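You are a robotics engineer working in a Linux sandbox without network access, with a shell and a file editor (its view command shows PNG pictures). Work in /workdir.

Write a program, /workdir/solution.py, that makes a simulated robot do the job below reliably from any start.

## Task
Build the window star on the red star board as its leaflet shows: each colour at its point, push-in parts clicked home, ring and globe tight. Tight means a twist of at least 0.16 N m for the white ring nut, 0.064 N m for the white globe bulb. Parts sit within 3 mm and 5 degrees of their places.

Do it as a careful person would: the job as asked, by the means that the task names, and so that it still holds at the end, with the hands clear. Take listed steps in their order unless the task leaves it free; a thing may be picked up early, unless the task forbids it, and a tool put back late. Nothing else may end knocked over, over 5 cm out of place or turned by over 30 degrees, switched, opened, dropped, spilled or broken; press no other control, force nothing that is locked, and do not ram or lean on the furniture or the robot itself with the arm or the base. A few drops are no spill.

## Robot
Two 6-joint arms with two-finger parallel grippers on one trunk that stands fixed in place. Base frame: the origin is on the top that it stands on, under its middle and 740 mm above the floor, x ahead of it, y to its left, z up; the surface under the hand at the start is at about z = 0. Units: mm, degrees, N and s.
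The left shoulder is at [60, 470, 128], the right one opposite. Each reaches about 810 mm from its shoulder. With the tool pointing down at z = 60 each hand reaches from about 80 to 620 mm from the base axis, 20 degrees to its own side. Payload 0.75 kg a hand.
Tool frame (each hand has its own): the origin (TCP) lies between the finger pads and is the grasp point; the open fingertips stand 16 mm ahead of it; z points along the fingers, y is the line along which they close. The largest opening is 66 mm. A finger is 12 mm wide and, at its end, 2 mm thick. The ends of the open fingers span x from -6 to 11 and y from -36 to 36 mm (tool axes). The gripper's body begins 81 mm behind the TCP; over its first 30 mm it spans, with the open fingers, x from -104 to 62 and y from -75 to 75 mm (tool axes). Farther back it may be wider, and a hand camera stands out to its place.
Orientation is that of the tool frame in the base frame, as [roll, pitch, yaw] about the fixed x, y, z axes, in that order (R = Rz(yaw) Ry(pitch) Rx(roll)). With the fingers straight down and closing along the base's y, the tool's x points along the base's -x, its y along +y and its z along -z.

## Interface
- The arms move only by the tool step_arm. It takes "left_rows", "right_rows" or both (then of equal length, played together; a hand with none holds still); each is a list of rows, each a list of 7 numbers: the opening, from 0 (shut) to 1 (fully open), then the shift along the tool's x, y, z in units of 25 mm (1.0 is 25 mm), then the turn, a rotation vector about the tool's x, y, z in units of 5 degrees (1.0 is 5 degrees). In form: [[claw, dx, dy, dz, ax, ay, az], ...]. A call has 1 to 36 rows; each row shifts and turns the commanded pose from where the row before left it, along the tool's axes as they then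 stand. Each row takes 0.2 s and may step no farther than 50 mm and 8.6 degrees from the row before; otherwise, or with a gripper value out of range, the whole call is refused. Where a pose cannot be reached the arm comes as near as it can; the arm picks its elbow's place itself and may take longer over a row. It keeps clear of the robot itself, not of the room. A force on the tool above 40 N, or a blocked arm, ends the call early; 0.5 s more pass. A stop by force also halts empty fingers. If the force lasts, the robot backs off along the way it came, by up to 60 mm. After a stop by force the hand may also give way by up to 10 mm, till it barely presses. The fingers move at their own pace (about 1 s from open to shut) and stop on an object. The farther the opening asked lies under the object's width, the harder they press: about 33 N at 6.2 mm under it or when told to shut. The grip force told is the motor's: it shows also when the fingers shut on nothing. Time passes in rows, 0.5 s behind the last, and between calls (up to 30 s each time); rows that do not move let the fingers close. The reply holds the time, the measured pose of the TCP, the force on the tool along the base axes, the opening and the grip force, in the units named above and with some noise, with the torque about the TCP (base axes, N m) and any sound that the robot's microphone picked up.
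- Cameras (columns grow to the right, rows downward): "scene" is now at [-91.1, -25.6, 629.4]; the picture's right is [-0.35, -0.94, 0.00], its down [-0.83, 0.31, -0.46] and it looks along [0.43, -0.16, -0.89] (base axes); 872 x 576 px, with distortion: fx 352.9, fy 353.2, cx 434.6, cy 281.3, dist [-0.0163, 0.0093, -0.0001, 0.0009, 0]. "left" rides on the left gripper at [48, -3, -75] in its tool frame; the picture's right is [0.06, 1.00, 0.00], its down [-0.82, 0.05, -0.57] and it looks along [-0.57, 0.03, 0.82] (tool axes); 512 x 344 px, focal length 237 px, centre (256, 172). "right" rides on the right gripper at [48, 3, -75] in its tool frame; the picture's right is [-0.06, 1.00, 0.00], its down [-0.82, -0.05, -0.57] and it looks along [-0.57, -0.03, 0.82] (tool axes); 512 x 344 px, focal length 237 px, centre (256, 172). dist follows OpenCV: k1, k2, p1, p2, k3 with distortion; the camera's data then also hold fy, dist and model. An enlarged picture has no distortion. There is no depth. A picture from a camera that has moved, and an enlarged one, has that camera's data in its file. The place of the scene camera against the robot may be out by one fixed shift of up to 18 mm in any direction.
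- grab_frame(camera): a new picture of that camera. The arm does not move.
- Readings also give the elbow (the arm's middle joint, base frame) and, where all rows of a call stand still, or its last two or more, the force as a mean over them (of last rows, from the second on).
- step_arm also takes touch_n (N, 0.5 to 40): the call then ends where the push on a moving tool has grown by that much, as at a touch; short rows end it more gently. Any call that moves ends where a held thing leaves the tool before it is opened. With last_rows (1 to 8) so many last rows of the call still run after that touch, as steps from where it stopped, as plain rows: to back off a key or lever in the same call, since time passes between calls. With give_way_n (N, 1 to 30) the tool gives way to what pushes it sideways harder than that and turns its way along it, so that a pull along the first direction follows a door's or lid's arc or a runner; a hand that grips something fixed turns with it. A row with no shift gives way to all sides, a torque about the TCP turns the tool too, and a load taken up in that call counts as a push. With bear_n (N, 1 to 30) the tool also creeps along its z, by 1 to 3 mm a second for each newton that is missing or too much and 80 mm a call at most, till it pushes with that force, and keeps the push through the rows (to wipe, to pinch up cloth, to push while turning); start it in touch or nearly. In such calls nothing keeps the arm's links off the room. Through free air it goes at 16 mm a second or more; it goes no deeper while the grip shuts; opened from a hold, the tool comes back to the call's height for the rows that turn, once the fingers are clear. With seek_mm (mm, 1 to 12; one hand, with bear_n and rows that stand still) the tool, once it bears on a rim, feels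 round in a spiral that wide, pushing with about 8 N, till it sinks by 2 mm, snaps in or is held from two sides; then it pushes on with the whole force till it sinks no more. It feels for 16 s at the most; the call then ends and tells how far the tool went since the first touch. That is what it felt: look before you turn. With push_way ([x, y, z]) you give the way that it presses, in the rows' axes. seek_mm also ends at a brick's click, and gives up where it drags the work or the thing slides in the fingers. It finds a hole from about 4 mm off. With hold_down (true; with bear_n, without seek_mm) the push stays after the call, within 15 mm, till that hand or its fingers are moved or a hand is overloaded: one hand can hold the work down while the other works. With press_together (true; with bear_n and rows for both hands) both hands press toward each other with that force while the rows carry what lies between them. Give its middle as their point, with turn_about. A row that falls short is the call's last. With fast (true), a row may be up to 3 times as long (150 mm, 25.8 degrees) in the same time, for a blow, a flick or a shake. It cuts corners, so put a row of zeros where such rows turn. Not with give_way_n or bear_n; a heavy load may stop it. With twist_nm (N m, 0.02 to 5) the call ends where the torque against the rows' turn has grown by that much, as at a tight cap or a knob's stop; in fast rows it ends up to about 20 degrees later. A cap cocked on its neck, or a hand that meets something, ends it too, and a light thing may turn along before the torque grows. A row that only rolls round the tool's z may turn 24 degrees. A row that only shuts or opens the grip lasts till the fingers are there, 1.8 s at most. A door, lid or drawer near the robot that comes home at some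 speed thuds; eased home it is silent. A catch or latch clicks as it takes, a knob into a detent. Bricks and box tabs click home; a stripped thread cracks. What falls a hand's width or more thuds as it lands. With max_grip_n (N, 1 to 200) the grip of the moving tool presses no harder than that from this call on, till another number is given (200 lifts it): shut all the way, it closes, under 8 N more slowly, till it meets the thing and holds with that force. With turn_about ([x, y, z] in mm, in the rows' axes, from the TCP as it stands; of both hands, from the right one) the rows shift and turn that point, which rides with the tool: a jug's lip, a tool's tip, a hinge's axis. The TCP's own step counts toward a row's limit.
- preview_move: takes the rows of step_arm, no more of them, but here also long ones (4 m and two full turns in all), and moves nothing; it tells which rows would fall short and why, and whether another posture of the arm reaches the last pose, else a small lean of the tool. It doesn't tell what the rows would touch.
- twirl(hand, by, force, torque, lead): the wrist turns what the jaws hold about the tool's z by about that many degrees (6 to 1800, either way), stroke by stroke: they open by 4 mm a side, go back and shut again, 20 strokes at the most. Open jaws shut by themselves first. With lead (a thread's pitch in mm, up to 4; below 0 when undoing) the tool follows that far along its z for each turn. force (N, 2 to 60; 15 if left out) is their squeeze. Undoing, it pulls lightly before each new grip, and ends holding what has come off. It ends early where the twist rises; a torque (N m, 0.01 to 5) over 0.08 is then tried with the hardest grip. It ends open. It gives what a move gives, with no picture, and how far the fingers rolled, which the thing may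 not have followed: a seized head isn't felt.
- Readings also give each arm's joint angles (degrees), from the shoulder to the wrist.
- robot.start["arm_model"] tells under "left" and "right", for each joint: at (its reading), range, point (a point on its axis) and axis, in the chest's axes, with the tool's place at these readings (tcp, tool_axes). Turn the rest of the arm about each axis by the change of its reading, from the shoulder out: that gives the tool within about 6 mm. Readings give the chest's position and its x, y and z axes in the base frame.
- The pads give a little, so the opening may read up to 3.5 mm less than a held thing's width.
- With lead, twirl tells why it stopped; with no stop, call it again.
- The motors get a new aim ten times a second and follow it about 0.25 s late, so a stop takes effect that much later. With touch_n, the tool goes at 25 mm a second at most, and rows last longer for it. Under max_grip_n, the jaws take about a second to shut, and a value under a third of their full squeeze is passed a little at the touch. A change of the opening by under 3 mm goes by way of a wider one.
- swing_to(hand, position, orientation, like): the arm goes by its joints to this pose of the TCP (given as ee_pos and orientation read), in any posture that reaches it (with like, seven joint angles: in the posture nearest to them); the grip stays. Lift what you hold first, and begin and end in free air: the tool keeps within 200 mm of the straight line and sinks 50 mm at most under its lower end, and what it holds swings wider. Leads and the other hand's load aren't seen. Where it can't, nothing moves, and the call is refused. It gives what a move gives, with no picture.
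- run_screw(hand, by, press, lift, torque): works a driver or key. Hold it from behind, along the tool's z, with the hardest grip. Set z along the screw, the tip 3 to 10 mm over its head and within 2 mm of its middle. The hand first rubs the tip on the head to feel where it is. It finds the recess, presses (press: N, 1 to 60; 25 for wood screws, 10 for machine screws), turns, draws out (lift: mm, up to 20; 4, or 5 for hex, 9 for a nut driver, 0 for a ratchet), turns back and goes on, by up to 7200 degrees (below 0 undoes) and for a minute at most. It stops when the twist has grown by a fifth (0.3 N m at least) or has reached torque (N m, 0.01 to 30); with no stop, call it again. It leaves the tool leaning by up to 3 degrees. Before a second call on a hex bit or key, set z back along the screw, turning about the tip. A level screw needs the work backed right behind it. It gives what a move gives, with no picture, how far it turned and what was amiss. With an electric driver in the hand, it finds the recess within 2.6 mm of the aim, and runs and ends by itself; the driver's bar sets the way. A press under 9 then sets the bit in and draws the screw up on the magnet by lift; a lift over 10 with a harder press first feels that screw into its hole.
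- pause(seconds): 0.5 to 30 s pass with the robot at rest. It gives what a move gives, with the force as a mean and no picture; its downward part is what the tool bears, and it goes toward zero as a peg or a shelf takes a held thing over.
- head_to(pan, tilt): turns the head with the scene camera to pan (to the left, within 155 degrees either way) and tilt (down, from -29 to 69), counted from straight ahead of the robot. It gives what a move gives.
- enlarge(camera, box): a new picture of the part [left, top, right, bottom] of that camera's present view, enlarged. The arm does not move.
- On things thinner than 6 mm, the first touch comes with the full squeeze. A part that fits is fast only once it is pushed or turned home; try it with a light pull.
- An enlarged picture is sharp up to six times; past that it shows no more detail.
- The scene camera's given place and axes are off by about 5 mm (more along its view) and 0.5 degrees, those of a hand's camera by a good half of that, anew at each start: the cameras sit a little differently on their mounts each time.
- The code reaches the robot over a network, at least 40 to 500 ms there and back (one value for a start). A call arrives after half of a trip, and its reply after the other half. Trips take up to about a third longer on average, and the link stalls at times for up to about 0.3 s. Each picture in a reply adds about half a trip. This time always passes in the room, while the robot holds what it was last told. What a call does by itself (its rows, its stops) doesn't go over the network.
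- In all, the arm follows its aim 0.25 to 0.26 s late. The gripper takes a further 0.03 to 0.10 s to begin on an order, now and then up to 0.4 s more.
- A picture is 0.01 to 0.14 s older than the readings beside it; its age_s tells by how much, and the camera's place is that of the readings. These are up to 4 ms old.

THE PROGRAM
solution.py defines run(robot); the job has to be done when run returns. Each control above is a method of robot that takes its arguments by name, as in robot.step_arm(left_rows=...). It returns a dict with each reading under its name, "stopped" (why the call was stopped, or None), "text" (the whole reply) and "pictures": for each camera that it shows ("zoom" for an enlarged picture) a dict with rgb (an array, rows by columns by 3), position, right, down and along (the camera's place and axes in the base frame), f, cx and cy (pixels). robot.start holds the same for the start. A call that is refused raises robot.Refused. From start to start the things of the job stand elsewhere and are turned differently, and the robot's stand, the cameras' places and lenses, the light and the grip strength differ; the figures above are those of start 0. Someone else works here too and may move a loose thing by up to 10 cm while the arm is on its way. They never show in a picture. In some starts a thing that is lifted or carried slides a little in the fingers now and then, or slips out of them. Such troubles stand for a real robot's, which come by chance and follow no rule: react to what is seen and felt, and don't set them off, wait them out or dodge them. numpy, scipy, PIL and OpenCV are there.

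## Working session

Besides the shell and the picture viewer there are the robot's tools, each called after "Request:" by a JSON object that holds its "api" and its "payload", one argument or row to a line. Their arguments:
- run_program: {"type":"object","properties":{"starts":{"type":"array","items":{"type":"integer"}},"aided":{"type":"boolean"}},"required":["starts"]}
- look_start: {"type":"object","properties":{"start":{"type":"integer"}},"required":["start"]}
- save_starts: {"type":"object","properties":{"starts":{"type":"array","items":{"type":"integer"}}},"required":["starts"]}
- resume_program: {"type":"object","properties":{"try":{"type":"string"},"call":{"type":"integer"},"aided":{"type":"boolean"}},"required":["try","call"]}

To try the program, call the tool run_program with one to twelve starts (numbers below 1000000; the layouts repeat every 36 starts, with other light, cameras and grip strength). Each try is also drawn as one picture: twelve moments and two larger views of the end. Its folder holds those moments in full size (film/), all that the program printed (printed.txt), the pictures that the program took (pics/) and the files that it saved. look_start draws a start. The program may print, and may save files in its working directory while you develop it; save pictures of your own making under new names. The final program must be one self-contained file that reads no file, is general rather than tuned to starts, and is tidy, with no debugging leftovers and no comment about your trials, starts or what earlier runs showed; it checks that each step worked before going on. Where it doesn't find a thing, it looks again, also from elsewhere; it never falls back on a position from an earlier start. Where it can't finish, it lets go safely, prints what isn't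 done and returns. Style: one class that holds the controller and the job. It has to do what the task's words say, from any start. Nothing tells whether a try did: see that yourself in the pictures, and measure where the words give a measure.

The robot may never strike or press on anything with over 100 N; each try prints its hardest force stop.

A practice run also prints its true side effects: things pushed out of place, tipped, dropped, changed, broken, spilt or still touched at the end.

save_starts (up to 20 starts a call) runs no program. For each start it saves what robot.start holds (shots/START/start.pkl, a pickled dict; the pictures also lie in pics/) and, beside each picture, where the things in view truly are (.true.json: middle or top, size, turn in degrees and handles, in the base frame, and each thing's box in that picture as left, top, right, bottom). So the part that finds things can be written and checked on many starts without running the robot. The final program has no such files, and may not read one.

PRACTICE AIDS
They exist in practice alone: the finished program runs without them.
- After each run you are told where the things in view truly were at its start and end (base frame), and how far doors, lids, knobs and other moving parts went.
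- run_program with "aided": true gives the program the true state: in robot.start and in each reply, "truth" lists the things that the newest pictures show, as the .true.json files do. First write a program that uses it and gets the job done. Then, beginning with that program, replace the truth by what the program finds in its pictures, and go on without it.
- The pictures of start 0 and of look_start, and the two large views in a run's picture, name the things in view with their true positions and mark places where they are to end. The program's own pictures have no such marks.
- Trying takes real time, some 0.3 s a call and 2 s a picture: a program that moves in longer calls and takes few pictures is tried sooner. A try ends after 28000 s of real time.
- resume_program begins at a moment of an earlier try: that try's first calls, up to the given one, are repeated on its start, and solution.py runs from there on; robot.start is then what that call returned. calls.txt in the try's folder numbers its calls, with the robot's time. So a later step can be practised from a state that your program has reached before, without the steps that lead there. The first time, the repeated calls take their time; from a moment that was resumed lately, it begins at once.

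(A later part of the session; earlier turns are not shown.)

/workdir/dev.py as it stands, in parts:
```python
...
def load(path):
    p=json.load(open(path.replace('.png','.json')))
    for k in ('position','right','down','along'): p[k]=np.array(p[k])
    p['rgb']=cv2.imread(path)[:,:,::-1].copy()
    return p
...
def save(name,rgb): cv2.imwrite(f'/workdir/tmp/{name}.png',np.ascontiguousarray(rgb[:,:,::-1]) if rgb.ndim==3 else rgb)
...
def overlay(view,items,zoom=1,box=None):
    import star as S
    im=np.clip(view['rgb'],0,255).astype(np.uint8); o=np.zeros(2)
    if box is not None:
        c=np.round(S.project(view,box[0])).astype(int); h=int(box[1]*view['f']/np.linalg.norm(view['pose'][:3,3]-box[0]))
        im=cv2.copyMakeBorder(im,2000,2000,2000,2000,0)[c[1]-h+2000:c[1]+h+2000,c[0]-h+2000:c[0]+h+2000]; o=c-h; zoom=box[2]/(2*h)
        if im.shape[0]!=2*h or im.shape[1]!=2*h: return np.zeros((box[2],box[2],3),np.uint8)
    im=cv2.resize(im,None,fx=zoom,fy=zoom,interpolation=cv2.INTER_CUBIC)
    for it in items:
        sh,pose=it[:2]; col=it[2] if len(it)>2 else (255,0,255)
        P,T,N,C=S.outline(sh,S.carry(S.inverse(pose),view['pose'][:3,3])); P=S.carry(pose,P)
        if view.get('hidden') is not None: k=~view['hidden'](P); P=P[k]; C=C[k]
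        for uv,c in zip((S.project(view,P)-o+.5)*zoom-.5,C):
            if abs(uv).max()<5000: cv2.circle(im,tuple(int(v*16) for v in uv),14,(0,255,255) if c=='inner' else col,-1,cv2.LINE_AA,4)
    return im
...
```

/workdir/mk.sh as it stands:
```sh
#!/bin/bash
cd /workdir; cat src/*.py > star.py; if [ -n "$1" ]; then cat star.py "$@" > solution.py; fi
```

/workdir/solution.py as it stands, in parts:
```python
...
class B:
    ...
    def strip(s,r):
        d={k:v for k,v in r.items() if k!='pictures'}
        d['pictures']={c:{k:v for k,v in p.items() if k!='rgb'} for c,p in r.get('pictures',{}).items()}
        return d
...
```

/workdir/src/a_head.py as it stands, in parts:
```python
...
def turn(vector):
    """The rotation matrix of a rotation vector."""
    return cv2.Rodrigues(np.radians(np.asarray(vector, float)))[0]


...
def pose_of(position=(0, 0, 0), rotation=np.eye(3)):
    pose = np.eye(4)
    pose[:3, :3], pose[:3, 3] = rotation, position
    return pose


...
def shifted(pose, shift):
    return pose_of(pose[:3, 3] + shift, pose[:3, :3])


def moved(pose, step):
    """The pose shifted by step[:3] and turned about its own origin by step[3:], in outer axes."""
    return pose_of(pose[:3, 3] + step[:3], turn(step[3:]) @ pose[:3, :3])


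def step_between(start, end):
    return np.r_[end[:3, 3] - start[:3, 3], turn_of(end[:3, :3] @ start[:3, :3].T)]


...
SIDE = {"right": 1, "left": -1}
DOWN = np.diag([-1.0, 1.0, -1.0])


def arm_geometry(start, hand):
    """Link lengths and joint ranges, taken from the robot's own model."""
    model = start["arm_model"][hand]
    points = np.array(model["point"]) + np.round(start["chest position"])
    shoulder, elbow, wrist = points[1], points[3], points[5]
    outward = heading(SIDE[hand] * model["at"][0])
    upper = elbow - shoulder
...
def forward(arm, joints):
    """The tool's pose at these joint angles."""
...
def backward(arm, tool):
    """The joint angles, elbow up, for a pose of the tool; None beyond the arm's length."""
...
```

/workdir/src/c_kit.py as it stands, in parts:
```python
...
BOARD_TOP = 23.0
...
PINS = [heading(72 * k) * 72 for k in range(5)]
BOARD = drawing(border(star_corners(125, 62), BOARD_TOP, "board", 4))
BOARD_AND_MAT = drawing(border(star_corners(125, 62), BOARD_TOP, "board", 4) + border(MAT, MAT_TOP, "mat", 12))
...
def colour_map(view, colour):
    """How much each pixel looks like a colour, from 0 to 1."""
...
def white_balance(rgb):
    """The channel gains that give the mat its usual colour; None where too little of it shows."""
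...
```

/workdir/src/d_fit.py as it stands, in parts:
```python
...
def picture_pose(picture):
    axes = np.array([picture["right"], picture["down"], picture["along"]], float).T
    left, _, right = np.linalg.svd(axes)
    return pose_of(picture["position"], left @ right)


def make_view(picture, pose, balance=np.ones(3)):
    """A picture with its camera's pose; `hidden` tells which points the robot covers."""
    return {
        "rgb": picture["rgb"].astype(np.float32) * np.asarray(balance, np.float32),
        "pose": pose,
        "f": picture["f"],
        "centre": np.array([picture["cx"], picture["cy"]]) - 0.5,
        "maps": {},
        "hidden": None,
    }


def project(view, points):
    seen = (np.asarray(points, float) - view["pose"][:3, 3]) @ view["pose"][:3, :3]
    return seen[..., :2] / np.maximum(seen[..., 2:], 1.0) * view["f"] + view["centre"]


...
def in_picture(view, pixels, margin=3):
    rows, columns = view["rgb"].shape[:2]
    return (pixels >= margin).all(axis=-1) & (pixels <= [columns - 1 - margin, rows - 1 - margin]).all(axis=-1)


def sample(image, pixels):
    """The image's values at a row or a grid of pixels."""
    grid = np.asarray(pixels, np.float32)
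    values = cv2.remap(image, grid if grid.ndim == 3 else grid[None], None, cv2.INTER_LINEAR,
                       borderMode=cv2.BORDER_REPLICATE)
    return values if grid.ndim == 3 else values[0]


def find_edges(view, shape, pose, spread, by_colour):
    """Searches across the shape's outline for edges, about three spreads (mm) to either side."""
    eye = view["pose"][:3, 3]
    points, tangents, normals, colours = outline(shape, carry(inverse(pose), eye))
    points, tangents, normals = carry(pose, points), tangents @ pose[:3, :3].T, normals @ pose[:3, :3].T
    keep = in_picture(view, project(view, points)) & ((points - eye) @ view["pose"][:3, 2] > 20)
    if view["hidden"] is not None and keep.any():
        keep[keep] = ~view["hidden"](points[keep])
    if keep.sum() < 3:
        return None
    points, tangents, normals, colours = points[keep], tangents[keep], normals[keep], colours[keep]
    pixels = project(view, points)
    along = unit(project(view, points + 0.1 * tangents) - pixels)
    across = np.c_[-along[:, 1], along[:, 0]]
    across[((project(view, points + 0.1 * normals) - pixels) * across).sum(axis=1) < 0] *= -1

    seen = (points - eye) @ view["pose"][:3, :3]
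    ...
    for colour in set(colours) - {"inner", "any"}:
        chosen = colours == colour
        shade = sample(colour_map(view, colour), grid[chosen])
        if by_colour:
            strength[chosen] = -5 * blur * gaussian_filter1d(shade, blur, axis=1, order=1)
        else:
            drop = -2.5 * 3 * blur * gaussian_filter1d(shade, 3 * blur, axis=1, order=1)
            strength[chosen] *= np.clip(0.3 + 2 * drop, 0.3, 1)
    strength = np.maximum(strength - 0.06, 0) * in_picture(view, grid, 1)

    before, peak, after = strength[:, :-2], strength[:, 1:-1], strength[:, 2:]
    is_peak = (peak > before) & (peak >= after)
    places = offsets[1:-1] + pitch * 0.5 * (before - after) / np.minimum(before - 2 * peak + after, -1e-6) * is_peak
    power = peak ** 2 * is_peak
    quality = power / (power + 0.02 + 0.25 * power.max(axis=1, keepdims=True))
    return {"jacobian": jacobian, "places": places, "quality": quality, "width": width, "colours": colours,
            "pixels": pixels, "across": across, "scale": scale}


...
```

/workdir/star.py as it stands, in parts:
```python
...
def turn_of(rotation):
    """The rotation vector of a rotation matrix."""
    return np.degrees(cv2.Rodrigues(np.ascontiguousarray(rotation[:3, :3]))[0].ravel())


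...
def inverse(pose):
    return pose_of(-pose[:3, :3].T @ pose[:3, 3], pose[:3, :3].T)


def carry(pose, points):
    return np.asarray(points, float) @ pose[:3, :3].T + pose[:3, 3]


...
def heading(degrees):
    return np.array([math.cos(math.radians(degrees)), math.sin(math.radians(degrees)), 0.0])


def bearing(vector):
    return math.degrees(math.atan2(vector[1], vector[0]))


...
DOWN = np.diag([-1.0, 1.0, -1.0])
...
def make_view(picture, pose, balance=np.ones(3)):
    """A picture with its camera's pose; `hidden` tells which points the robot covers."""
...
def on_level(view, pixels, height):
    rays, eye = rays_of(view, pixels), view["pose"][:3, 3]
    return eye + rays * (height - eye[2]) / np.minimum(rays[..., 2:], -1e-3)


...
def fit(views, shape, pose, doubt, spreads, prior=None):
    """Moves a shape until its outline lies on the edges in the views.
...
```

```bash
cd /workdir
python - <<'EOF'
import re
s=open('src/a_head.py').read()
s=s.rstrip('\n')+'''


def new_arm(start, hand):
    """An arm with its calibration (`errors`), its last reading and the pose that it was last told (`aim`)."""
    arm, read = arm_geometry(start, hand), read_pose(start, hand)
    camera = picture_pose(start["pictures"][hand])
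    mount = pose_of(CAMERA_MOUNT * [1, SIDE[hand], 1], read[:3, :3].T @ camera[:3, :3])
    arm.update(read=read, mount=mount, camera_shift=(camera - read @ mount)[:3, 3], errors=np.zeros(len(ERROR_DOUBT)),
               sightings=[], slack=USUAL_SLACK.copy(), lead=np.zeros(6), opening=FULL_OPENING)
    arm["aim"] = forward(arm, backward(arm, read) + USUAL_SLACK)
    return arm


def read_pose(reading, hand):
    roll, pitch, yaw = reading[f"{hand}_orientation"]
    return pose_of(reading[f"{hand}_ee_pos"], turn(Z * yaw) @ turn(Y * pitch) @ turn(X * roll))


def joint_errors(joints, errors):
    """What the joints truly stand beyond their readings: fixed offsets and sag under the arm's weight."""
    upper, fore, hand = np.sin(np.radians([joints[1], joints[1] + joints[2], joints[1] + joints[2] + joints[4]]))
    return errors[:6] + [0, errors[6] * upper, errors[7] * (fore - 1), 0, errors[8] * hand, 0]


def tool_at(arm, joints, errors=None):
    """Where the tool truly is when the joints read so."""
    errors = arm["errors"] if errors is None else errors
    return shifted(forward(arm, joints + joint_errors(joints, errors)), errors[9:12])


def joints_for(arm, tool):
    """What the joints read when the tool truly is there; None out of reach."""
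    joints = backward(arm, shifted(tool, -arm["errors"][9:12]))
    if joints is None:
        return None
    return joints - joint_errors(joints - arm["errors"][:6], arm["errors"])


def true_mount(arm, errors=None):
    return moved(arm["mount"], (arm["errors"] if errors is None else errors)[12:])


def calibrate(arm, board):
    """Fits the arm's errors to all that its camera has seen of the board and of its own fingers."""
    def miss(sighting, errors):
        seen = true_mount(arm, errors) @ sighting["seen"]
        if sighting["joints"] is None:
            return step_between(np.eye(4), seen)
        return step_between(board, tool_at(arm, sighting["joints"], errors) @ seen)

    errors = arm["errors"]
    stiffness, pull = np.diag(ERROR_DOUBT ** -2), -errors * ERROR_DOUBT ** -2
    for sighting in arm["sightings"]:
        now = miss(sighting, errors)
        if "jacobian" not in sighting or len(arm["sightings"]) < 12:
            sighting["jacobian"] = np.array([(miss(sighting, errors + step) - now) * 10
                                             for step in 0.1 * np.eye(len(errors))]).T
        weighted = sighting["jacobian"].T @ sighting["weight"]
        stiffness, pull = stiffness + weighted @ sighting["jacobian"], pull - weighted @ now
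    arm["errors"] = errors + np.linalg.solve(stiffness, pull)


'''
s=s.replace('''DOWN = np.diag([-1.0, 1.0, -1.0])
''','''DOWN = np.diag([-1.0, 1.0, -1.0])
FULL_OPENING = 66.0
CAMERA_MOUNT = np.array([47.6, 2.8, -75.5])
# A joint rests short of its aim by its slack, give or take its friction.
USUAL_SLACK = np.array([0.0, -0.7, 0.2, 0.2, -0.4, 0.0])
FRICTION = np.array([0.22, 0.6, 0.2, 0.18, 0.2, 0.22])
# Six joint offsets, three sags, the shift of the arm's base, the shift and the turn of its camera.
ERROR_DOUBT = np.array([1, 0.4, 0.4, 2, 2, 3, 0.5, 0.5, 0.5, 12, 12, 3, 3, 3, 3, 0.3, 0.3, 0.3])
''')
open('src/a_head.py','w').write(s)
s=open('src/d_fit.py').read()
s=s.replace('''    if view["hidden"] is not None and keep.any():
        keep[keep] = ~view["hidden"](points[keep])
''','''    if view["cover"] is not None and keep.any():
        keep &= sample(view["cover"], project(view, points)) == 0
''').replace('''* in_picture(view, grid, 1)
''','''* in_picture(view, grid, 1)
    if view["cover"] is not None:
        strength *= cv2.dilate(sample(view["cover"], grid), np.ones((1, 5))) == 0
''').replace('"hidden": None','"cover": None').replace("`hidden` tells which points the robot covers","`cover` marks the pixels that the fingers take up")
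open('src/d_fit.py','w').write(s)
s=open('dev.py').read()
s=s.replace("if view.get('hidden') is not None: k=~view['hidden'](P); P=P[k]; C=C[k]","if view.get('cover') is not None and len(P): k=S.sample(view['cover'],S.project(view,P))==0; P=P[k]; C=C[k]")
open('dev.py','w').write(s)
EOF
./mk.sh
python -c "
from dev import *
ims=[]
for s in (0,1,2,5):
  ps=[load(f)['rgb'] for f in sorted(glob.glob(f'runs/005_start{s}/pics/*_right.png'))[1:]]
  m=np.mean(ps,axis=0); ims.append(cv2.resize(np.clip(255*(m/160)**.6,0,255).astype(np.uint8),None,fx=3,fy=3,interpolation=cv2.INTER_CUBIC))
save('a',ims[0])
"
```

```text
(no output)
```

View /workdir/tmp/a.png

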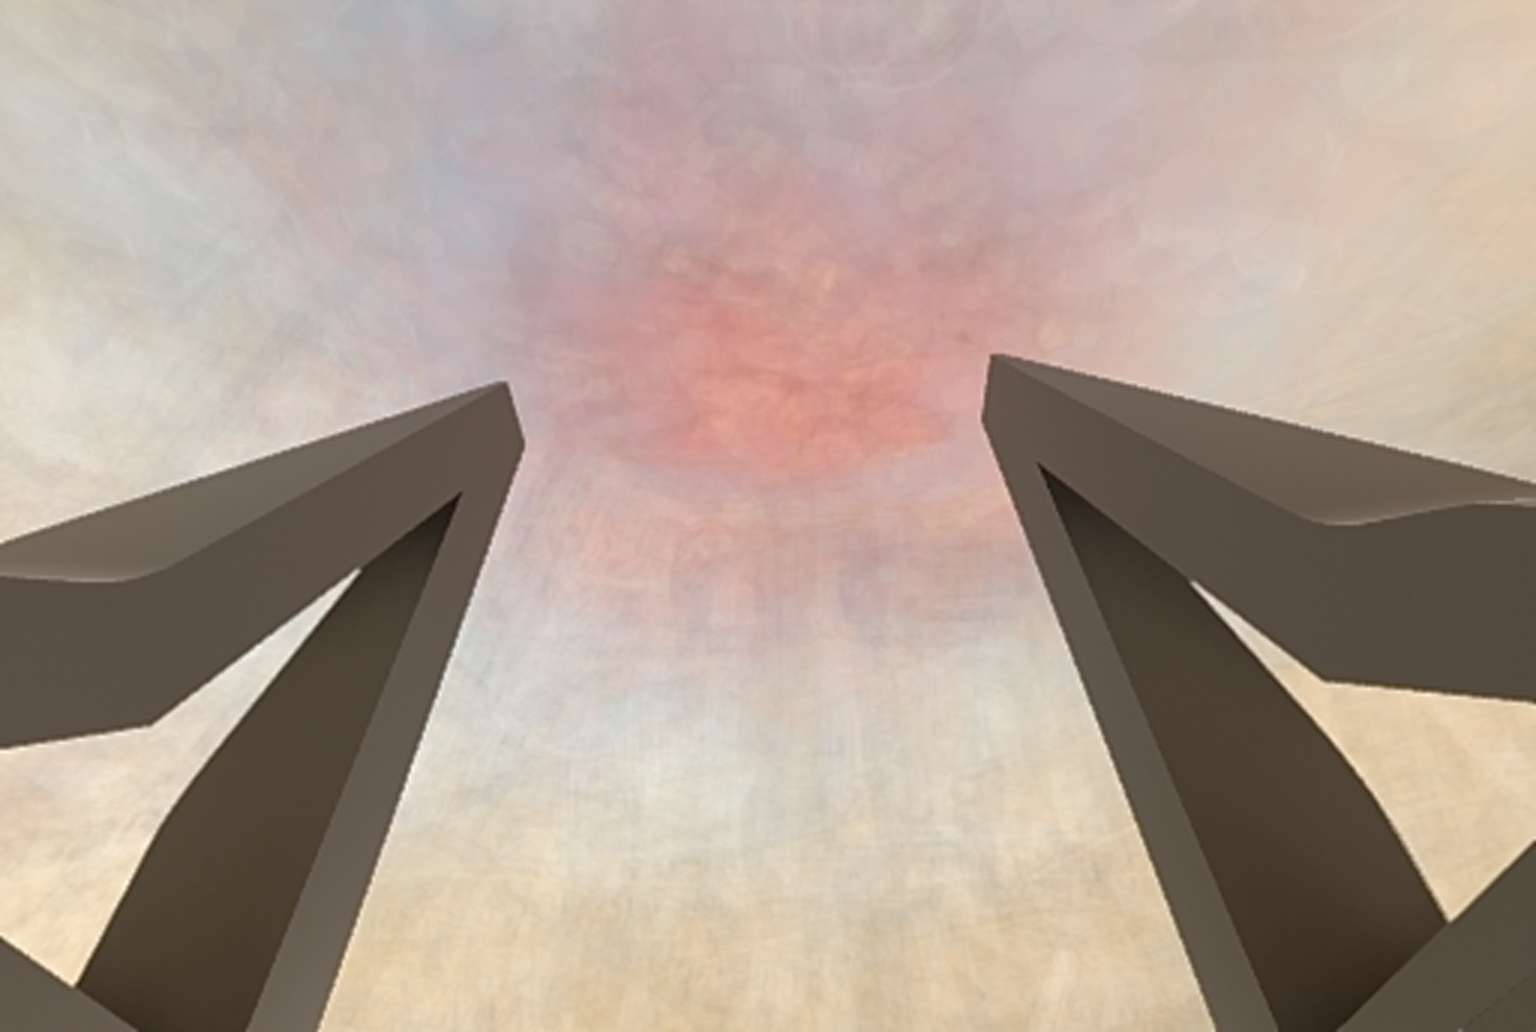

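```bash
cd /workdir && cat >> src/d_fit.py <<'EOF'
def weight_of(found, floor):
    """How much a fit counts: its information, but no surer than the standard deviations in floor."""
    covariance = 4 * np.linalg.inv(found["information"] + 1e-6 * np.eye(6)) + np.diag(np.square(floor))
    return np.linalg.inv(covariance)


def blobs(mask, smallest):
    """The pixels of each patch of a mask, the largest first."""
    count, labels, stats, _ = cv2.connectedComponentsWithStats(mask.astype(np.uint8))
    patches = []
    for label in sorted(range(1, count), key=lambda label: -stats[label, cv2.CC_STAT_AREA]):
        left, top, width, height, area = stats[label]
        if area >= smallest:
            patches.append(np.argwhere(labels[top:top + height, left:left + width] == label)[:, ::-1] + [left, top])
    return patches


def finger_cover(view, tool, opening):
    cover = np.zeros(view["rgb"].shape[:2], np.uint8)
    for side in (1, -1):
        pixels = project(view, carry(tool, (FINGER + Y * opening / 2) * [1, side, 1]))
        hull = cv2.convexHull(np.round(pixels).astype(np.int32))
        cv2.fillConvexPoly(cover, hull, 255)
        cv2.polylines(cover, [hull], True, 255, round(view["f"] / 35))
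    return cover


EOF
cat >> src/c_kit.py <<'EOF'
FINGER = np.array([(-1.5, 0, 16.5), (9, 0, 16.5), (9, 2, 16.5), (-14, 0, -62), (25, 0, -50), (22, 22, -50), (-14, 25, -70)])


EOF
cat > src/g_control.py <<'EOF'
# ---------------------------------------------------------------- the job


class Trouble(Exception):
    """A step did not work out."""


class StarBuilder:
    """The controller and the job."""

    def __init__(self, robot):
        self.robot = robot
        self.reading = robot.start
        self.arms = {hand: new_arm(robot.start, hand) for hand in SIDE}
        self.balance = {camera: np.ones(3) for camera in ("scene", *SIDE)}
        self.overview = None
        self.scene_fix = np.eye(4)
        self.board = None
        self.sounds = ""

    # ------------------------------------------------------------ moving

    def call(self, control, **arguments):
        reply = getattr(self.robot, control)(**arguments)
        if "clock" in reply:
            self.reading = reply
            for hand, arm in self.arms.items():
                arm["read"] = read_pose(reply, hand)
        D.call(self, control, arguments, reply)  #dev
        return reply

    def joints(self, hand):
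        return backward(self.arms[hand], self.arms[hand]["read"])

    def tool(self, hand):
        return tool_at(self.arms[hand], self.joints(hand))

    def width(self, hand):
        return self.reading[f"{hand}_gripper_width"]

    def force(self, hand):
        return np.array(self.reading[f"{hand}_wrist_force"])

    def follow(self, hand, path, pace, free=True, rest=0, **options):
        """Drives the joints through a list of readings at up to `pace` mm a row.

        Each joint is aimed ahead by its friction. `free` says that the move ends in free air,
        where the slack of the joints can be measured anew.
        """
        arm, last = self.arms[hand], self.joints(hand)
        aims = [arm["aim"]]
        for joints in path:
            arm["lead"] = np.clip(arm["lead"] + (joints - last) / 0.08, -1, 1)
            start, end, last = aims[-1], forward(arm, joints + arm["slack"] + arm["lead"] * FRICTION), joints
            step = step_between(start, end)
            count = math.ceil(max(np.linalg.norm(step[:3]) / pace, np.linalg.norm(step[3:]) / 8.4, 1))
            aims += [moved(start, step * (k + 1) / count) for k in range(count)]
        aims += aims[-1:] * rest
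        for first in range(0, len(aims) - 1, 36):
            part = aims[first:first + 37]
            steps = [inverse(start) @ end for start, end in zip(part, part[1:])]
            rows = [np.r_[arm["opening"] / FULL_OPENING, step[:3, 3] / 25, turn_of(step) / 5].tolist() for step in steps]
            stopped = self.call("step_arm", **{f"{hand}_rows": rows}, **options)["stopped"]
            if stopped:
                self.forget_aim(hand)
                raise Trouble(stopped)
        arm["aim"] = aims[-1]
        if free:
            slack = arm["slack"] + last - self.joints(hand)
            arm["slack"] = np.clip(slack, USUAL_SLACK - 1.5, USUAL_SLACK + 1.5)
            self.forget_aim(hand)

    def forget_aim(self, hand):
        """Reckons the aim anew from where the arm rests."""
        arm = self.arms[hand]
        arm["aim"] = forward(arm, self.joints(hand) + arm["slack"] + arm["lead"] * FRICTION)

    def move(self, hand, goal, pace=20, **options):
        """Moves the tool along a straight line."""
        start = self.tool(hand)
        step = step_between(start, goal)
        count = math.ceil(max(np.linalg.norm(step[:3]) / (0.8 * pace), np.linalg.norm(step[3:]) / 7, 1))
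        path = [joints_for(self.arms[hand], moved(start, step * (k + 1) / count)) for k in range(count)]
        if any(joints is None for joints in path):
            raise Trouble("out of reach")
        self.follow(hand, path, pace, **options)

    def swing(self, hand, goal):
        """Moves the joints evenly to these readings."""
        arm, start = self.arms[hand], self.joints(hand)
        poses = [forward(arm, joints) for joints in np.linspace(start, goal, 9)]
        steps = np.array([step_between(first, second) for first, second in zip(poses, poses[1:])])
        rows = 8 * max(np.linalg.norm(steps[:, :3], axis=1).max() / 38, np.linalg.norm(steps[:, 3:], axis=1).max() / 8)
        self.follow(hand, np.linspace(start, goal, math.ceil(rows) + 2)[1:], 48)

    def grip(self, hand, opening, squeeze=200):
        self.arms[hand]["opening"] = float(np.clip(opening, 0, FULL_OPENING))
        rows = [[self.arms[hand]["opening"] / FULL_OPENING, 0, 0, 0, 0, 0, 0]]
        self.call("step_arm", **{f"{hand}_rows": rows}, max_grip_n=squeeze)

    def settle(self, hand, goal, point=np.zeros(3), tolerance=0.6, tries=6):
        """Corrects the tool until a point that rides with it lies over its place."""
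        for attempt in range(tries + 1):
            miss = carry(goal, point) - carry(self.tool(hand), point)
            D.note('  settle', miss)  #dev
            if math.hypot(miss[0], miss[1], miss[2] / 3) < tolerance:
                return True
            if attempt < tries:
                self.move(hand, goal, rest=1)
        return False

    # ------------------------------------------------------------ looking

    def zoom(self, camera, view, centre, radius):
        """An enlarged picture of a ball round a point."""
        size = np.array(view["rgb"].shape[1::-1])
        pixels = project(view, centre + radius * np.r_[view["pose"][:3, :2].T, -view["pose"][:3, :2].T])
        half = size / 2 * np.clip((np.ptp(pixels, axis=0) / size).max(), 1 / 6, 1)
        middle = np.clip(project(view, centre), half, size - half)
        box = [round(value) for value in (*(middle - half), *(middle + half))]
        return self.call("enlarge", camera=camera, box=box)["pictures"]["zoom"]

    def turn_head(self, pan, tilt):
        self.call("head_to", pan=pan, tilt=tilt)
        self.overview = self.call("grab_frame", camera="scene")["pictures"]["scene"]

    def scene_view(self, centre, radius):
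        wide = make_view(self.overview, self.scene_fix @ picture_pose(self.overview))
        picture = self.zoom("scene", wide, centre, radius)
        return make_view(picture, self.scene_fix @ picture_pose(picture), self.balance["scene"])

    def hand_view(self, hand, centre=None, radius=None):
        """A picture from a hand's camera, enlarged round a point if one is given."""
        arm = self.arms[hand]
        if centre is None:
            picture = self.call("grab_frame", camera=hand)["pictures"][hand]
        else:
            wide = make_view(self.robot.start["pictures"][hand], self.tool(hand) @ true_mount(arm))
            picture = self.zoom(hand, wide, centre, radius)
        arm["read"] = shifted(picture_pose(picture), -arm["camera_shift"]) @ inverse(arm["mount"])
        view = make_view(picture, self.tool(hand) @ true_mount(arm), self.balance[hand])
        view["cover"] = finger_cover(view, self.tool(hand), self.width(hand))
        return view

    def rebalance(self, camera, view):
        gains = white_balance(view["rgb"])
        if gains is not None:
            self.balance[camera] = self.balance[camera] * gains
            view.update(rgb=view["rgb"] * gains.astype(np.float32), maps={})

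    def find_board(self):
        """Finds the board, and levels the scene camera by it."""
        self.turn_head(-15, 52)
        view = make_view(self.overview, picture_pose(self.overview))
        self.rebalance("scene", view)
        patches = blobs(cv2.morphologyEx(colour_map(view, "board"), cv2.MORPH_CLOSE, np.ones((3, 3))) > 0.5, 300)
        for patch in patches[:3]:
            centre = on_level(view, patch, BOARD_TOP).mean(axis=0)
            close = self.scene_view(centre, 170)
            self.rebalance("scene", close)
            found = max((fit([close], BOARD, pose_of(centre - Z * BOARD_TOP, turn(Z * yaw)), [20, 20, 20, 1, 1, 15],
                             [8, 6, 4, 2, 1, 1]) for yaw in (0, -20, 20)), key=lambda found: found["count"])
            if found["share"] < 0.5:
                continue
            views = [close] + [self.scene_view(carry(found["pose"], Y * side), 190) for side in (300, -300)]
            found = fit(views, BOARD_AND_MAT, found["pose"], [20, 20, 20, 1, 1, 3], [4, 2, 1, 1, 0.6, 0.6])
            self.board = pose_of(found["pose"][:3, 3] * [1, 1, 0], turn(Z * bearing(found["pose"][:3, 0])))
            self.scene_fix = self.board @ inverse(found["pose"])
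            D.note('board', found["pose"][:3, 3], turn_of(found["pose"]), found["share"])  #dev
            return
        raise Trouble("the star board is not in sight")

    def sight_board(self, hand, view, doubt=1.0):
        """Where this hand's camera sees the board; None if it does not."""
        arm = self.arms[hand]
        spreads = [spread for spread in (8, 5, 3, 2) if spread <= 2 * doubt] + [1, 0.6, 0.6]
        found = fit([view], BOARD, self.board, doubt * np.array([3, 3, 3, 0.7, 0.7, 0.7]), spreads)
        D.note('sight', step_between(self.board, found["pose"]), found["share"], found["count"])  #dev
        if found["share"] < 0.5 or found["count"] < 30:
            return None
        seen = inverse(view["pose"]) @ found["pose"]
        arm["sightings"].append({"joints": self.joints(hand), "seen": seen,
                                 "weight": weight_of(found, [0.4, 0.4, 0.4, 0.15, 0.15, 0.15])})
        for _ in range(2):
            calibrate(arm, self.board)
        view["pose"] = self.tool(hand) @ true_mount(arm)
        return view["pose"] @ seen

EOF
cat > exp/devtail.py <<'EOF'


import pickle, time, re, os
np.set_printoptions(precision=2, suppress=True, linewidth=200)
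class D:
    f=None; n=0; clock=0; log=[]; truth={}; t0=time.time(); b=None
    @staticmethod
    def note(*a):
        if D.f is None: D.f=open('log.txt','a',buffering=1)
        print(f'[{D.n} {D.clock:.0f}s]',*[round(float(x),2) if isinstance(x,(float,np.floating)) else x for x in a],file=D.f)
    @staticmethod
    def call(b,name,k,r):
        D.n+=1; D.clock=r.get('clock',D.clock); D.b=b
        for t in r.get('truth') or []: D.truth[(t['name'],t.get('id'))]=t
        D.last_truth=r.get('truth') or getattr(D,'last_truth',[])
        extra={k:v for k,v in r.items() if not k.startswith(('left','right','chest','head')) and k not in('text','clock','truth','pictures') and v is not None}
        if extra or name in('twirl',) or 'bear_n' in k: D.note('  >',name,extra,r['text'].split('clock')[0].strip()[:400])
        with open('calls.pkl','ab') as f:
            pickle.dump((name,k,{a:v for a,v in r.items() if a!='pictures'},{h:(m['errors'],m['slack'],m['lead']) for h,m in b.arms.items()}),f)
    @staticmethod
    def state(b,tag=''):
        d={k:v for k,v in b.__dict__.items() if k not in('robot',)}
        pickle.dump(d,open(f'state{D.n}.pkl','wb')); D.note('STATE',tag)
EOF
cat > exp/e3.py <<'EOF'
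def run(robot):
    b=StarBuilder(robot); rng=np.random.default_rng(0)
    if b.tool('left')[1,3]<300: b.move('left',pose_of([300,420,300],DOWN),45)
    b.move('right',pose_of([250,-500,330],DOWN),45)
    b.find_board()
    for hand in ('right','left'):
        arm=b.arms[hand]; out=bearing(b.board[:3,3]-arm['shoulder'])
        looks={'right':[(0,150,0,0),(20,130,5,-70),(-30,100,0,70),(0,100,0,150),(60,100,30,0),(-60,110,20,0),(130,120,20,0)],
               'left':[(50,150,22,0),(60,120,15,-70),(60,110,15,70),(20,100,25,150),(60,100,35,0),(0,90,25,0),(180,120,25,0)]}[hand]
        for i,(back,z,tilt,roll) in enumerate(looks):
            T=pose_of(b.board[:3,3]-heading(out)*back+Z*z,turn(Z*out)@turn(Y*-tilt)@DOWN@turn(Z*roll))
            b.swing(hand,joints_for(arm,T))
            if i in(1,2,3,4,5): b.grip(hand,[0,66,45,25,10,66][i])
            v=b.hand_view(hand); b.rebalance(hand,v)
            b.sight_board(hand,v,[6,4,2,2,2,2,2][i]); D.note(hand,b.width(hand),arm['errors'])
        if hand=='right':
          for i in range(14):
            p=carry(b.board,PINS[i%5]+Z*75); o=bearing(p-arm['shoulder'])
            T=pose_of(p,turn(Z*o)@turn(Y*-(15 if i%2 or i%5<2 else 0))@DOWN@turn(Z*rng.uniform(-40,40)))
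            b.swing(hand,joints_for(arm,pose_of([330,-250,150],DOWN)))
            b.swing(hand,joints_for(arm,shifted(T,Z*45)))
            b.move(hand,shifted(T,Z*15)); D.note('target',i, b.tool(hand)[:3,3]-T[:3,3]); b.move(hand,T,6,rest=1)
            b.settle(hand,T,Z*34,0.3,6)
            b.call('pause',seconds=2); D.note('  after',carry(T,Z*34)-carry(b.tool(hand),Z*34))
            b.sight_board(hand,b.hand_view(hand))
            b.move(hand,shifted(T,Z*45))
          D.note(hand,arm['errors'])
        b.swing(hand,joints_for(arm,pose_of([250,-500*SIDE[hand],330],DOWN)))
    D.state(b)
EOF
cat > mk.sh <<'EOF'
#!/bin/bash
cd /workdir; cat src/*.py exp/devtail.py > star.py; if [ -n "$1" ]; then cat star.py "$@" > solution.py; fi
EOF
./mk.sh exp/e3.py; python -c "import star"
```

```text
(no output)
```

Request:
{"api": "run_program", "payload": {
  "starts": [1,2,3,4]
}}

```text
start 1: the program ran to its end; ended at 375 s after 228 calls; force stops 0; side effects: none; picture: runs/007_start1/film.png
truly, at the start (base frame, mm): gold star middle [404.0, 210.0, 19.0], turned -90.0 degrees; silver reflector cup middle [201.0, -40.0, 7.0], turned 83.0 degrees; silver reflector cup middle [346.0, -247.0, 18.0], turned 118.0 degrees; silver reflector cup middle [335.0, -399.0, 18.0], turned -90.0 degrees; silver reflector cup middle [267.0, -249.0, 18.0], turned 124.0 degrees; silver reflector cup middle [405.0, -255.0, 18.0], turned -90.0 degrees; glass fuse middle [262.0, 178.0, 14.0], turned 142.0 degrees; white lamp holder middle [496.0, -556.0, 25.0], turned 98.0 degrees; white ring nut middle [427.0, -322.0, 17.0], turned -153.0 degrees; white globe bulb middle [450.0, -488.0, 41.0], turned 59.0 degrees; green lamp sleeve middle [221.0, -438.0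, 20.0], turned 32.0 degrees; yellow push-in bulb middle [334.0, -509.0, 38.0], turned -87.0 degrees; green lamp sleeve middle [180.0, -279.0, 20.0], turned 80.0 degrees; red push-in bulb middle [436.0, -406.0, 38.0], turned -123.0 degrees; green lamp sleeve middle [215.0, -137.0, 20.0], turned 51.0 degrees; blue push-in bulb middle [268.0, -353.0, 38.0], turned 66.0 degrees
truly, at the end (base frame, mm): gold star middle [404.0, 210.0, 19.0], turned -90.0 degrees; silver reflector cup middle [201.0, -40.0, 7.0], turned 83.0 degrees; silver reflector cup middle [346.0, -247.0, 18.0], turned 118.0 degrees; silver reflector cup middle [335.0, -399.0, 18.0], turned -90.0 degrees; silver reflector cup middle [267.0, -249.0, 18.0], turned 124.0 degrees; silver reflector cup middle [405.0, -255.0, 18.0], turned -90.0 degrees; glass fuse middle [262.0, 178.0, 14.0], turned 142.0 degrees; white lamp holder middle [496.0, -556.0, 25.0], turned 98.0 degrees; white ring nut middle [427.0, -322.0, 17.0], turned -153.0 degrees; white globe bulb middle [450.0, -488.0, 41.0], turned 59.0 degrees; green lamp sleeve middle [221.0, -438.0, 20.0], turned 32.0 degrees; yellow push-in bulb middle [334.0, -509.0, 38.0], turned -87.0 degrees; green lamp sleeve middle [180.0, -279.0, 20.0], turned 80.0 degrees; red push-in bulb middle [436.0, -406.0, 38.0], turned -123.0 degrees; green lamp sleeve middle [215.0, -137.0, 20.0], turned 51.0 degrees; blue push-in bulb middle [268.0, -353.0, 38.0], turned 66.0 degrees

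start 2: the program ran to its end; ended at 321 s after 222 calls; force stops 0; side effects: none; picture: runs/007_start2/film.png
truly, at the start (base frame, mm): gold star middle [389.0, 194.0, 19.0], turned -80.0 degrees; silver reflector cup middle [267.0, -398.0, 18.0], turned 180.0 degrees; silver reflector cup middle [199.0, -285.0, 7.0], turned -73.0 degrees; silver reflector cup middle [487.0, -564.0, 7.0], turned 27.0 degrees; silver reflector cup middle [181.0, -410.0, 7.0], turned 148.0 degrees; silver reflector cup middle [430.0, -244.0, 18.0], turned 70.0 degrees; glass fuse middle [184.0, -161.0, 3.0], turned 98.0 degrees; white lamp holder middle [262.0, -473.0, 36.0], turned 163.0 degrees; white ring nut middle [367.0, -334.0, 17.0], turned -15.0 degrees; white globe bulb middle [294.0, -576.0, 30.0], turned -159.0 degrees; green lamp sleeve middle [321.0, -266.0, 31.0], turned -11.0 degrees; yellow push-in bulb middle [451.0, -301.0, 38.0], turned -92.0 degrees; green lamp sleeve middle [317.0, -477.0, 31.0], turned -163.0 degrees; red push-in bulb middle [226.0, -203.0, 27.0], turned -170.0 degrees; green lamp sleeve middle [282.0, -337.0, 31.0], turned 135.0 degrees; blue push-in bulb middle [516.0, -365.0, 38.0], turned 139.0 degrees
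truly, at the end (base frame, mm): gold star middle [389.0, 194.0, 19.0], turned -80.0 degrees; silver reflector cup middle [267.0, -398.0, 18.0], turned 180.0 degrees; silver reflector cup middle [199.0, -285.0, 7.0], turned -73.0 degrees; silver reflector cup middle [487.0, -564.0, 7.0], turned 27.0 degrees; silver reflector cup middle [181.0, -410.0, 7.0], turned 148.0 degrees; silver reflector cup middle [430.0, -244.0, 18.0], turned 70.0 degrees; glass fuse middle [184.0, -161.0, 3.0], turned 98.0 degrees; white lamp holder middle [262.0, -473.0, 36.0], turned 163.0 degrees; white ring nut middle [367.0, -334.0, 17.0], turned -15.0 degrees; white globe bulb middle [294.0, -576.0, 30.0], turned -159.0 degrees; green lamp sleeve middle [321.0, -266.0, 31.0], turned -11.0 degrees; yellow push-in bulb middle [451.0, -301.0, 38.0], turned -92.0 degrees; green lamp sleeve middle [317.0, -477.0, 31.0], turned -163.0 degrees; red push-in bulb middle [226.0, -203.0, 27.0], turned -170.0 degrees; green lamp sleeve middle [282.0, -337.0, 31.0], turned 135.0 degrees; blue push-in bulb middle [516.0, -365.0, 38.0], turned 139.0 degrees

start 3: the program ran to its end; ended at 317 s after 214 calls; force stops 0; side effects: none; picture: runs/007_start3/film.png
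truly, at the start (base frame, mm): gold star middle [404.0, 210.0, 19.0], turned -90.0 degrees; silver reflector cup middle [230.0, -522.0, 14.0], turned -166.0 degrees; silver reflector cup middle [211.0, -191.0, 7.0], turned 142.0 degrees; silver reflector cup middle [309.0, -526.0, 18.0], turned 26.0 degrees; silver reflector cup middle [209.0, -322.0, 7.0], turned -77.0 degrees; silver reflector cup middle [299.0, -430.0, 18.0], turned 8.0 degrees; glass fuse middle [213.0, 25.0, 3.0], turned 44.0 degrees; white lamp holder middle [335.0, -365.0, 36.0], turned -29.0 degrees; white ring nut middle [109.0, -298.0, 6.0], turned 102.0 degrees; white globe bulb middle [508.0, -422.0, 41.0], turned 75.0 degrees; green lamp sleeve middle [393.0, -332.0, 31.0], turned 118.0 degrees; yellow push-in bulb middle [268.0, -374.0, 38.0], turned -119.0 degrees; green lamp sleeve middle [327.0, -289.0, 31.0], turned -173.0 degrees; red push-in bulb middle [495.0, -512.0, 38.0], turned -153.0 degrees; green lamp sleeve middle [217.0, -252.0, 20.0], turned -58.0 degrees; blue push-in bulb middle [430.0, -241.0, 38.0], turned 79.0 degrees
truly, at the end (base frame, mm): gold star middle [404.0, 210.0, 19.0], turned -90.0 degrees; silver reflector cup middle [230.0, -522.0, 14.0], turned -166.0 degrees; silver reflector cup middle [211.0, -191.0, 7.0], turned 142.0 degrees; silver reflector cup middle [309.0, -526.0, 18.0], turned 26.0 degrees; silver reflector cup middle [209.0, -322.0, 7.0], turned -77.0 degrees; silver reflector cup middle [299.0, -430.0, 18.0], turned 8.0 degrees; glass fuse middle [213.0, 25.0, 3.0], turned 44.0 degrees; white lamp holder middle [335.0, -365.0, 36.0], turned -29.0 degrees; white ring nut middle [109.0, -298.0, 6.0], turned 102.0 degrees; white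 globe bulb middle [508.0, -422.0, 41.0], turned 75.0 degrees; green lamp sleeve middle [393.0, -332.0, 31.0], turned 118.0 degrees; yellow push-in bulb middle [268.0, -374.0, 38.0], turned -119.0 degrees; green lamp sleeve middle [327.0, -289.0, 31.0], turned -173.0 degrees; red push-in bulb middle [495.0, -512.0, 38.0], turned -153.0 degrees; green lamp sleeve middle [217.0, -252.0, 20.0], turned -58.0 degrees; blue push-in bulb middle [430.0, -241.0, 38.0], turned 79.0 degrees

start 4: the program ran to its end; ended at 338 s after 228 calls; force stops 0; side effects: none; picture: runs/007_start4/film.png
truly, at the start (base frame, mm): gold star middle [404.0, 210.0, 19.0], turned -90.0 degrees; silver reflector cup middle [388.0, -246.0, 18.0], turned 37.0 degrees; silver reflector cup middle [416.0, -320.0, 18.0], turned 177.0 degrees; silver reflector cup middle [198.0, -412.0, 7.0], turned 61.0 degrees; silver reflector cup middle [326.0, -406.0, 18.0], turned -25.0 degrees; silver reflector cup middle [245.0, -263.0, 18.0], turned 123.0 degrees; glass fuse middle [197.0, 5.0, 3.0], turned 2.0 degrees; white lamp holder middle [386.0, -422.0, 36.0], turned -4.0 degrees; white ring nut middle [322.0, -565.0, 6.0], turned 148.0 degrees; white globe bulb middle [321.0, -488.0, 41.0], turned -3.0 degrees; green lamp sleeve middle [199.0, -118.0, 20.0], turned 114.0 degrees; yellow push-in bulb middle [469.0, -406.0, 38.0], turned -32.0 degrees; green lamp sleeve middle [190.0, -237.0, 20.0], turned 54.0 degrees; red push-in bulb middle [489.0, -261.0, 40.0], turned -90.0 degrees; green lamp sleeve middle [325.0, -250.0, 31.0], turned -135.0 degrees; blue push-in bulb middle [478.0, -533.0, 38.0], turned 38.0 degrees
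truly, at the end (base frame, mm): gold star middle [404.0, 210.0, 19.0], turned -90.0 degrees; silver reflector cup middle [388.0, -246.0, 18.0], turned 37.0 degrees; silver reflector cup middle [416.0, -320.0, 18.0], turned 177.0 degrees; silver reflector cup middle [198.0, -412.0, 7.0], turned 61.0 degrees; silver reflector cup middle [326.0, -406.0, 18.0], turned -25.0 degrees; silver reflector cup middle [245.0, -263.0, 18.0], turned 123.0 degrees; glass fuse middle [197.0, 5.0, 3.0], turned 2.0 degrees; white lamp holder middle [386.0, -422.0, 36.0], turned -4.0 degrees; white ring nut middle [322.0, -565.0, 6.0], turned 148.0 degrees; white globe bulb middle [321.0, -488.0, 41.0], turned -3.0 degrees; green lamp sleeve middle [199.0, -118.0, 20.0], turned 114.0 degrees; yellow push-in bulb middle [469.0, -406.0, 38.0], turned -32.0 degrees; green lamp sleeve middle [190.0, -237.0, 20.0], turned 54.0 degrees; red push-in bulb middle [489.0, -261.0, 40.0], turned -90.0 degrees; green lamp sleeve middle [325.0, -250.0, 31.0], turned -135.0 degrees; blue push-in bulb middle [478.0, -533.0, 38.0], turned 38.0 degrees
```

```bash
cd /workdir && grep -v -e settle -e after -e target runs/007_start2/log.txt | grep -v -e "right [1-5]" -e "left [1-5]" | cut -c1-170 | head -40; grep -e settle -e after -e target runs/007_start2/log.txt | sed 's/^\[[^]]*\]//; s/settle//' | tr -s ' ' | tr '\n' ' ' | sed 's/target/\n/g'
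```

```text
[3 3s]   > grab_frame {'taken': ''} taken
[4 3s]   > enlarge {'3.14 times; it has an f, cx and cy of its own': ''} 3.14 times; it has an f, cx and cy of its own
[5 3s]   > enlarge {'2.65 times; it has an f, cx and cy of its own': ''} 2.65 times; it has an f, cx and cy of its own
[6 3s]   > enlarge {'3.01 times; it has an f, cx and cy of its own': ''} 3.01 times; it has an f, cx and cy of its own
[6 3s] board [367.39 -84.93  12.25] [-0.1  -0.1   0.56] 0.86
[8 8s]   > grab_frame {'taken': ''} taken
[8 8s] sight [ 5.72 -5.37 -1.54 -1.33  0.11  2.29] 0.94 119.99
[8 8s] right 66.0 [-0.03 -0.08 -0.05  0.79 -0.86  2.16 -0.06  0.    0.   -5.58 -1.35  0.19  0.29  0.21 -0.19 -0.01 -0.03  0.02]
[11 12s]   > grab_frame {'taken': ''} taken
[11 12s] sight [ 1.92 -3.45 -1.15 -0.43 -1.19 -0.47] 0.97 116.03
[11 12s] right 66.0 [ 0.05 -0.08 -0.09  1.48 -0.94  1.96  0.23  0.02 -0.03 -5.48 -4.56  0.84 -1.26 -1.99 -0.79  0.12 -0.16  0.04]
[14 18s]   > grab_frame {'taken': ''} taken
[14 18s] sight [-0.43  0.5   0.47 -0.34  0.07 -0.17] 0.95 94.29
[17 22s]   > grab_frame {'taken': ''} taken
[17 22s] sight [ 0.64 -0.35  0.31  0.11  0.17 -0.08] 0.92 71.99
[20 28s]   > grab_frame {'taken': ''} taken
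[20 28s] sight [ 0.24  0.08  0.94  0.06 -0.12 -0.34] 0.88 100.72
[23 32s]   > grab_frame {'taken': ''} taken
[23 32s] sight [-0.53 -0.48  0.07  0.03 -0.09 -0.03] 0.95 69.21
[23 32s] right 65.5 [-0.19 -0.12  0.02  1.53 -0.96  1.57  0.14 -0.2  -0.02 -6.68 -3.1   0.72 -1.45 -2.81 -0.33 -0.05 -0.17  0.04]
[25 34s]   > grab_frame {'taken': ''} taken
[25 34s] sight [ 0.08  1.07  0.14 -0.12 -0.28 -0.14] 0.95 157.16
[25 34s] right 65.5 [ 0.02 -0.16  0.12  1.54 -1.03  1.76  0.08 -0.1   0.02 -5.09 -4.23  0.8  -1.51 -2.99 -0.23 -0.08 -0.15  0.04]
[37 50s]   > grab_frame {'taken': ''} taken
[37 50s] sight [-0.16  0.21 -0.64  0.04 -0.01 -0.04] 0.92 70.77
[50 69s]   > grab_frame {'taken': ''} taken
[50 69s] sight [-0.17 -0.31  0.35  0.06 -0.    0.03] 0.97 72.94
[63 88s]   > grab_frame {'taken': ''} taken
[63 88s] sight [ 0.72 -0.03 -0.68 -0.04  0.01  0.05] 0.96 53.03
[76 108s]   > grab_frame {'taken': ''} taken
[76 108s] sight [ 0.39  0.89 -0.07 -0.16 -0.14 -0.04] 0.93 142.81
[89 126s]   > grab_frame {'taken': ''} taken
[89 126s] sight [-0.73 -0.23  0.27 -0.61  0.1  -0.12] 0.85 66.24
[102 144s]   > grab_frame {'taken': ''} taken
[102 144s] sight [-0.35  0.17  0.02  0.1  -0.21 -0.13] 0.96 71.0
[115 161s]   > grab_frame {'taken': ''} taken
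[115 161s] sight [-0.31 -0.21  0.27  0.    0.01  0.07] 1.0 71.65
[128 179s]   > grab_frame {'taken': ''} taken
[128 179s] sight [-0.42 -0.5   0.49  0.09  0.07 -0.02] 0.89 73.73
[141 197s]   > grab_frame {'taken': ''} taken
 
 0 [ 2.86 2.53 18.44]  [-0.13 -0.52 -0.05]  [ 1.42 -0.09 0.91]  [0.15 1.9 1.37]  [-0.66 1.44 0.83]  [-1.18 -1.18 -0.02]  [1.04 1.55 0.72]  [ 1. -3. -0.43]  after [ 1.06 -3.13 -0.95]  
 1 [ 2.59 1.62 17.53]  [-1.45 0.78 -0.79]  [1.63 1.31 2.51]  [ 0.4 -1.08 1.35]  [-1.57 -0.21 0.18]  [-0.88 0.39 -0.02]  [ 0.87 -0.61 0.21]  [1.62 0.05 0.35]  after [ 1.39 0.21 -0.07]  
 2 [ 1.76 2.45 18.1 ]  [ 0.41 -0.35 1.18]  [-1.3 1.97 1.25]  [1.31 1.45 0.83]  [-0.81 -1.08 -0.11]  [-0.02 1.24 -0.34]  [-1.31 -1.95 -0.61]  [ 1.11 -0.09 0.39]  after [1.31 0.11 0.19]  
 3 [ 0.33 1.15 16.79]  [-1.47 0.5 0.44]  [2.55 0.55 2.74]  [ 2.01 2.2 -0.09]  [-1.6 -0.7 0.64]  [0.93 1.14 1. ]  [-0.37 -1.86 -1.03]  [-2.54 -1.59 -3.22]  after [-2.45 -1.19 -3.22]  
 4 [ 4.15 1.12 18.1 ]  [-1.11 -0.19 0.35]  [1.54 0.01 2.06]  [ 0.21 -1.76 -1.1 ]  [1.16 3.45 0.2 ]  [0.54 0.69 1.43]  [-1.34 -0.87 -0.17]  [-0.27 -1.58 -0.87]  after [ 0.03 -1.48 -1.07]  
 5 [ 3.29 1.1 19.44]  [ 0.48 -0.08 0.22]  [3.21 1.65 3.1 ]  [-2.27 1.72 0.17]  [-0.07 -2.89 -0.13]  [2.56 0.95 0.76]  [-1.83 -0.81 -0.49]  [ 0.45 0.5 -0.08]  after [ 0.34 0.61 -0.47]  
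 6 [ 2.24 2. 19.18]  [ 0.93 -1.38 -0. ]  [0.35 3.01 2.49]  [ 0.84 -1.03 1.13]  [-1.55 -0.33 0.79]  [1.92 1.81 1.34]  [-1.32 -0.11 -1.79]  [-0.52 -2.22 -1.02]  after [-0.42 -2.02 -1.12]  
 7 [ 1.37 2.94 18.09]  [-1. 0.21 -0.51]  [1.17 3.96 3.7 ]  [-0.4 -0.83 0.32]  [2.5 0.3 0.5]  [-1.77 -1.32 -1.47]  [-2.41 0.48 -1.39]  [ 1.89 -0.95 -0.68]  after [ 2.19 -0.85 -0.48]  
 8 [ 1.9 1.52 17.87]  [-0.08 -0.49 0.22]  [2.47 2.57 2.28]  [-0.66 1. 0.97]  [ 0.51 -0.74 0.42]  [ 0.62 0.58 -0.97]  [-3.41 -1.81 -0.69]  [ 1.54 1.25 -1.04]  after [ 1.82 1.26 -1.04]  
 9 [ 3.26 0.63 18.48]  [ 0.16 -0.85 1.47]  [2.33 0.33 1.11]  [-0.49 1.91 0.66]  [-0.3 -1.46 -0.66]  [-0.1 1.53 -0.59]  [-0.92 -1.95 -1.38]  [1.18 1.26 1.79]  after [1.19 1.04 1.78]  
 10 [ 3.08 2.3 18.67]  [-1.04 1.46 0.5 ]  [1.66 0.8 1.17]  [1.44 0.76 1.79]  [ 0.38 -0.92 0.95]  [ 0.99 -0.54 1.2 ]  [-1.24 0.48 -1.31]  [ 0.93 -0.24 -1.21]  after [ 0.74 -0.29 -1.43]  
 11 [ 2.17 0.55 18.38]  [-1.18 -0.14 -0.8 ]  [ 1.02 -0.08 1.05]  [0.82 0.1 3.13]  [1.51 3.05 2.08]  [-2.44 -0.76 -0.98]  [ 0.96 -0.53 -0.88]  [ 0.85 -1.34 -1.06]  after [ 0.7 -1.14 -1.37]  
 12 [ 5.56 1.74 19.18]  [-0.01 0.25 -0.08]  after [0.54 0.59 0.43]  
 13 [ 1.73 0.19 16.82]  [ 0.19 -0.51 0.71]  [1.81 0.43 1.37]  [-1.89 -0.29 -1.5 ]  [2.47 2.51 2.3 ]  [-0.53 -0.79 -0.36]  [-1.51 -0.37 -0.88]  [ 1.65 0.22 -0.18]  after [ 1.65 -0.08 -0.18] 
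```

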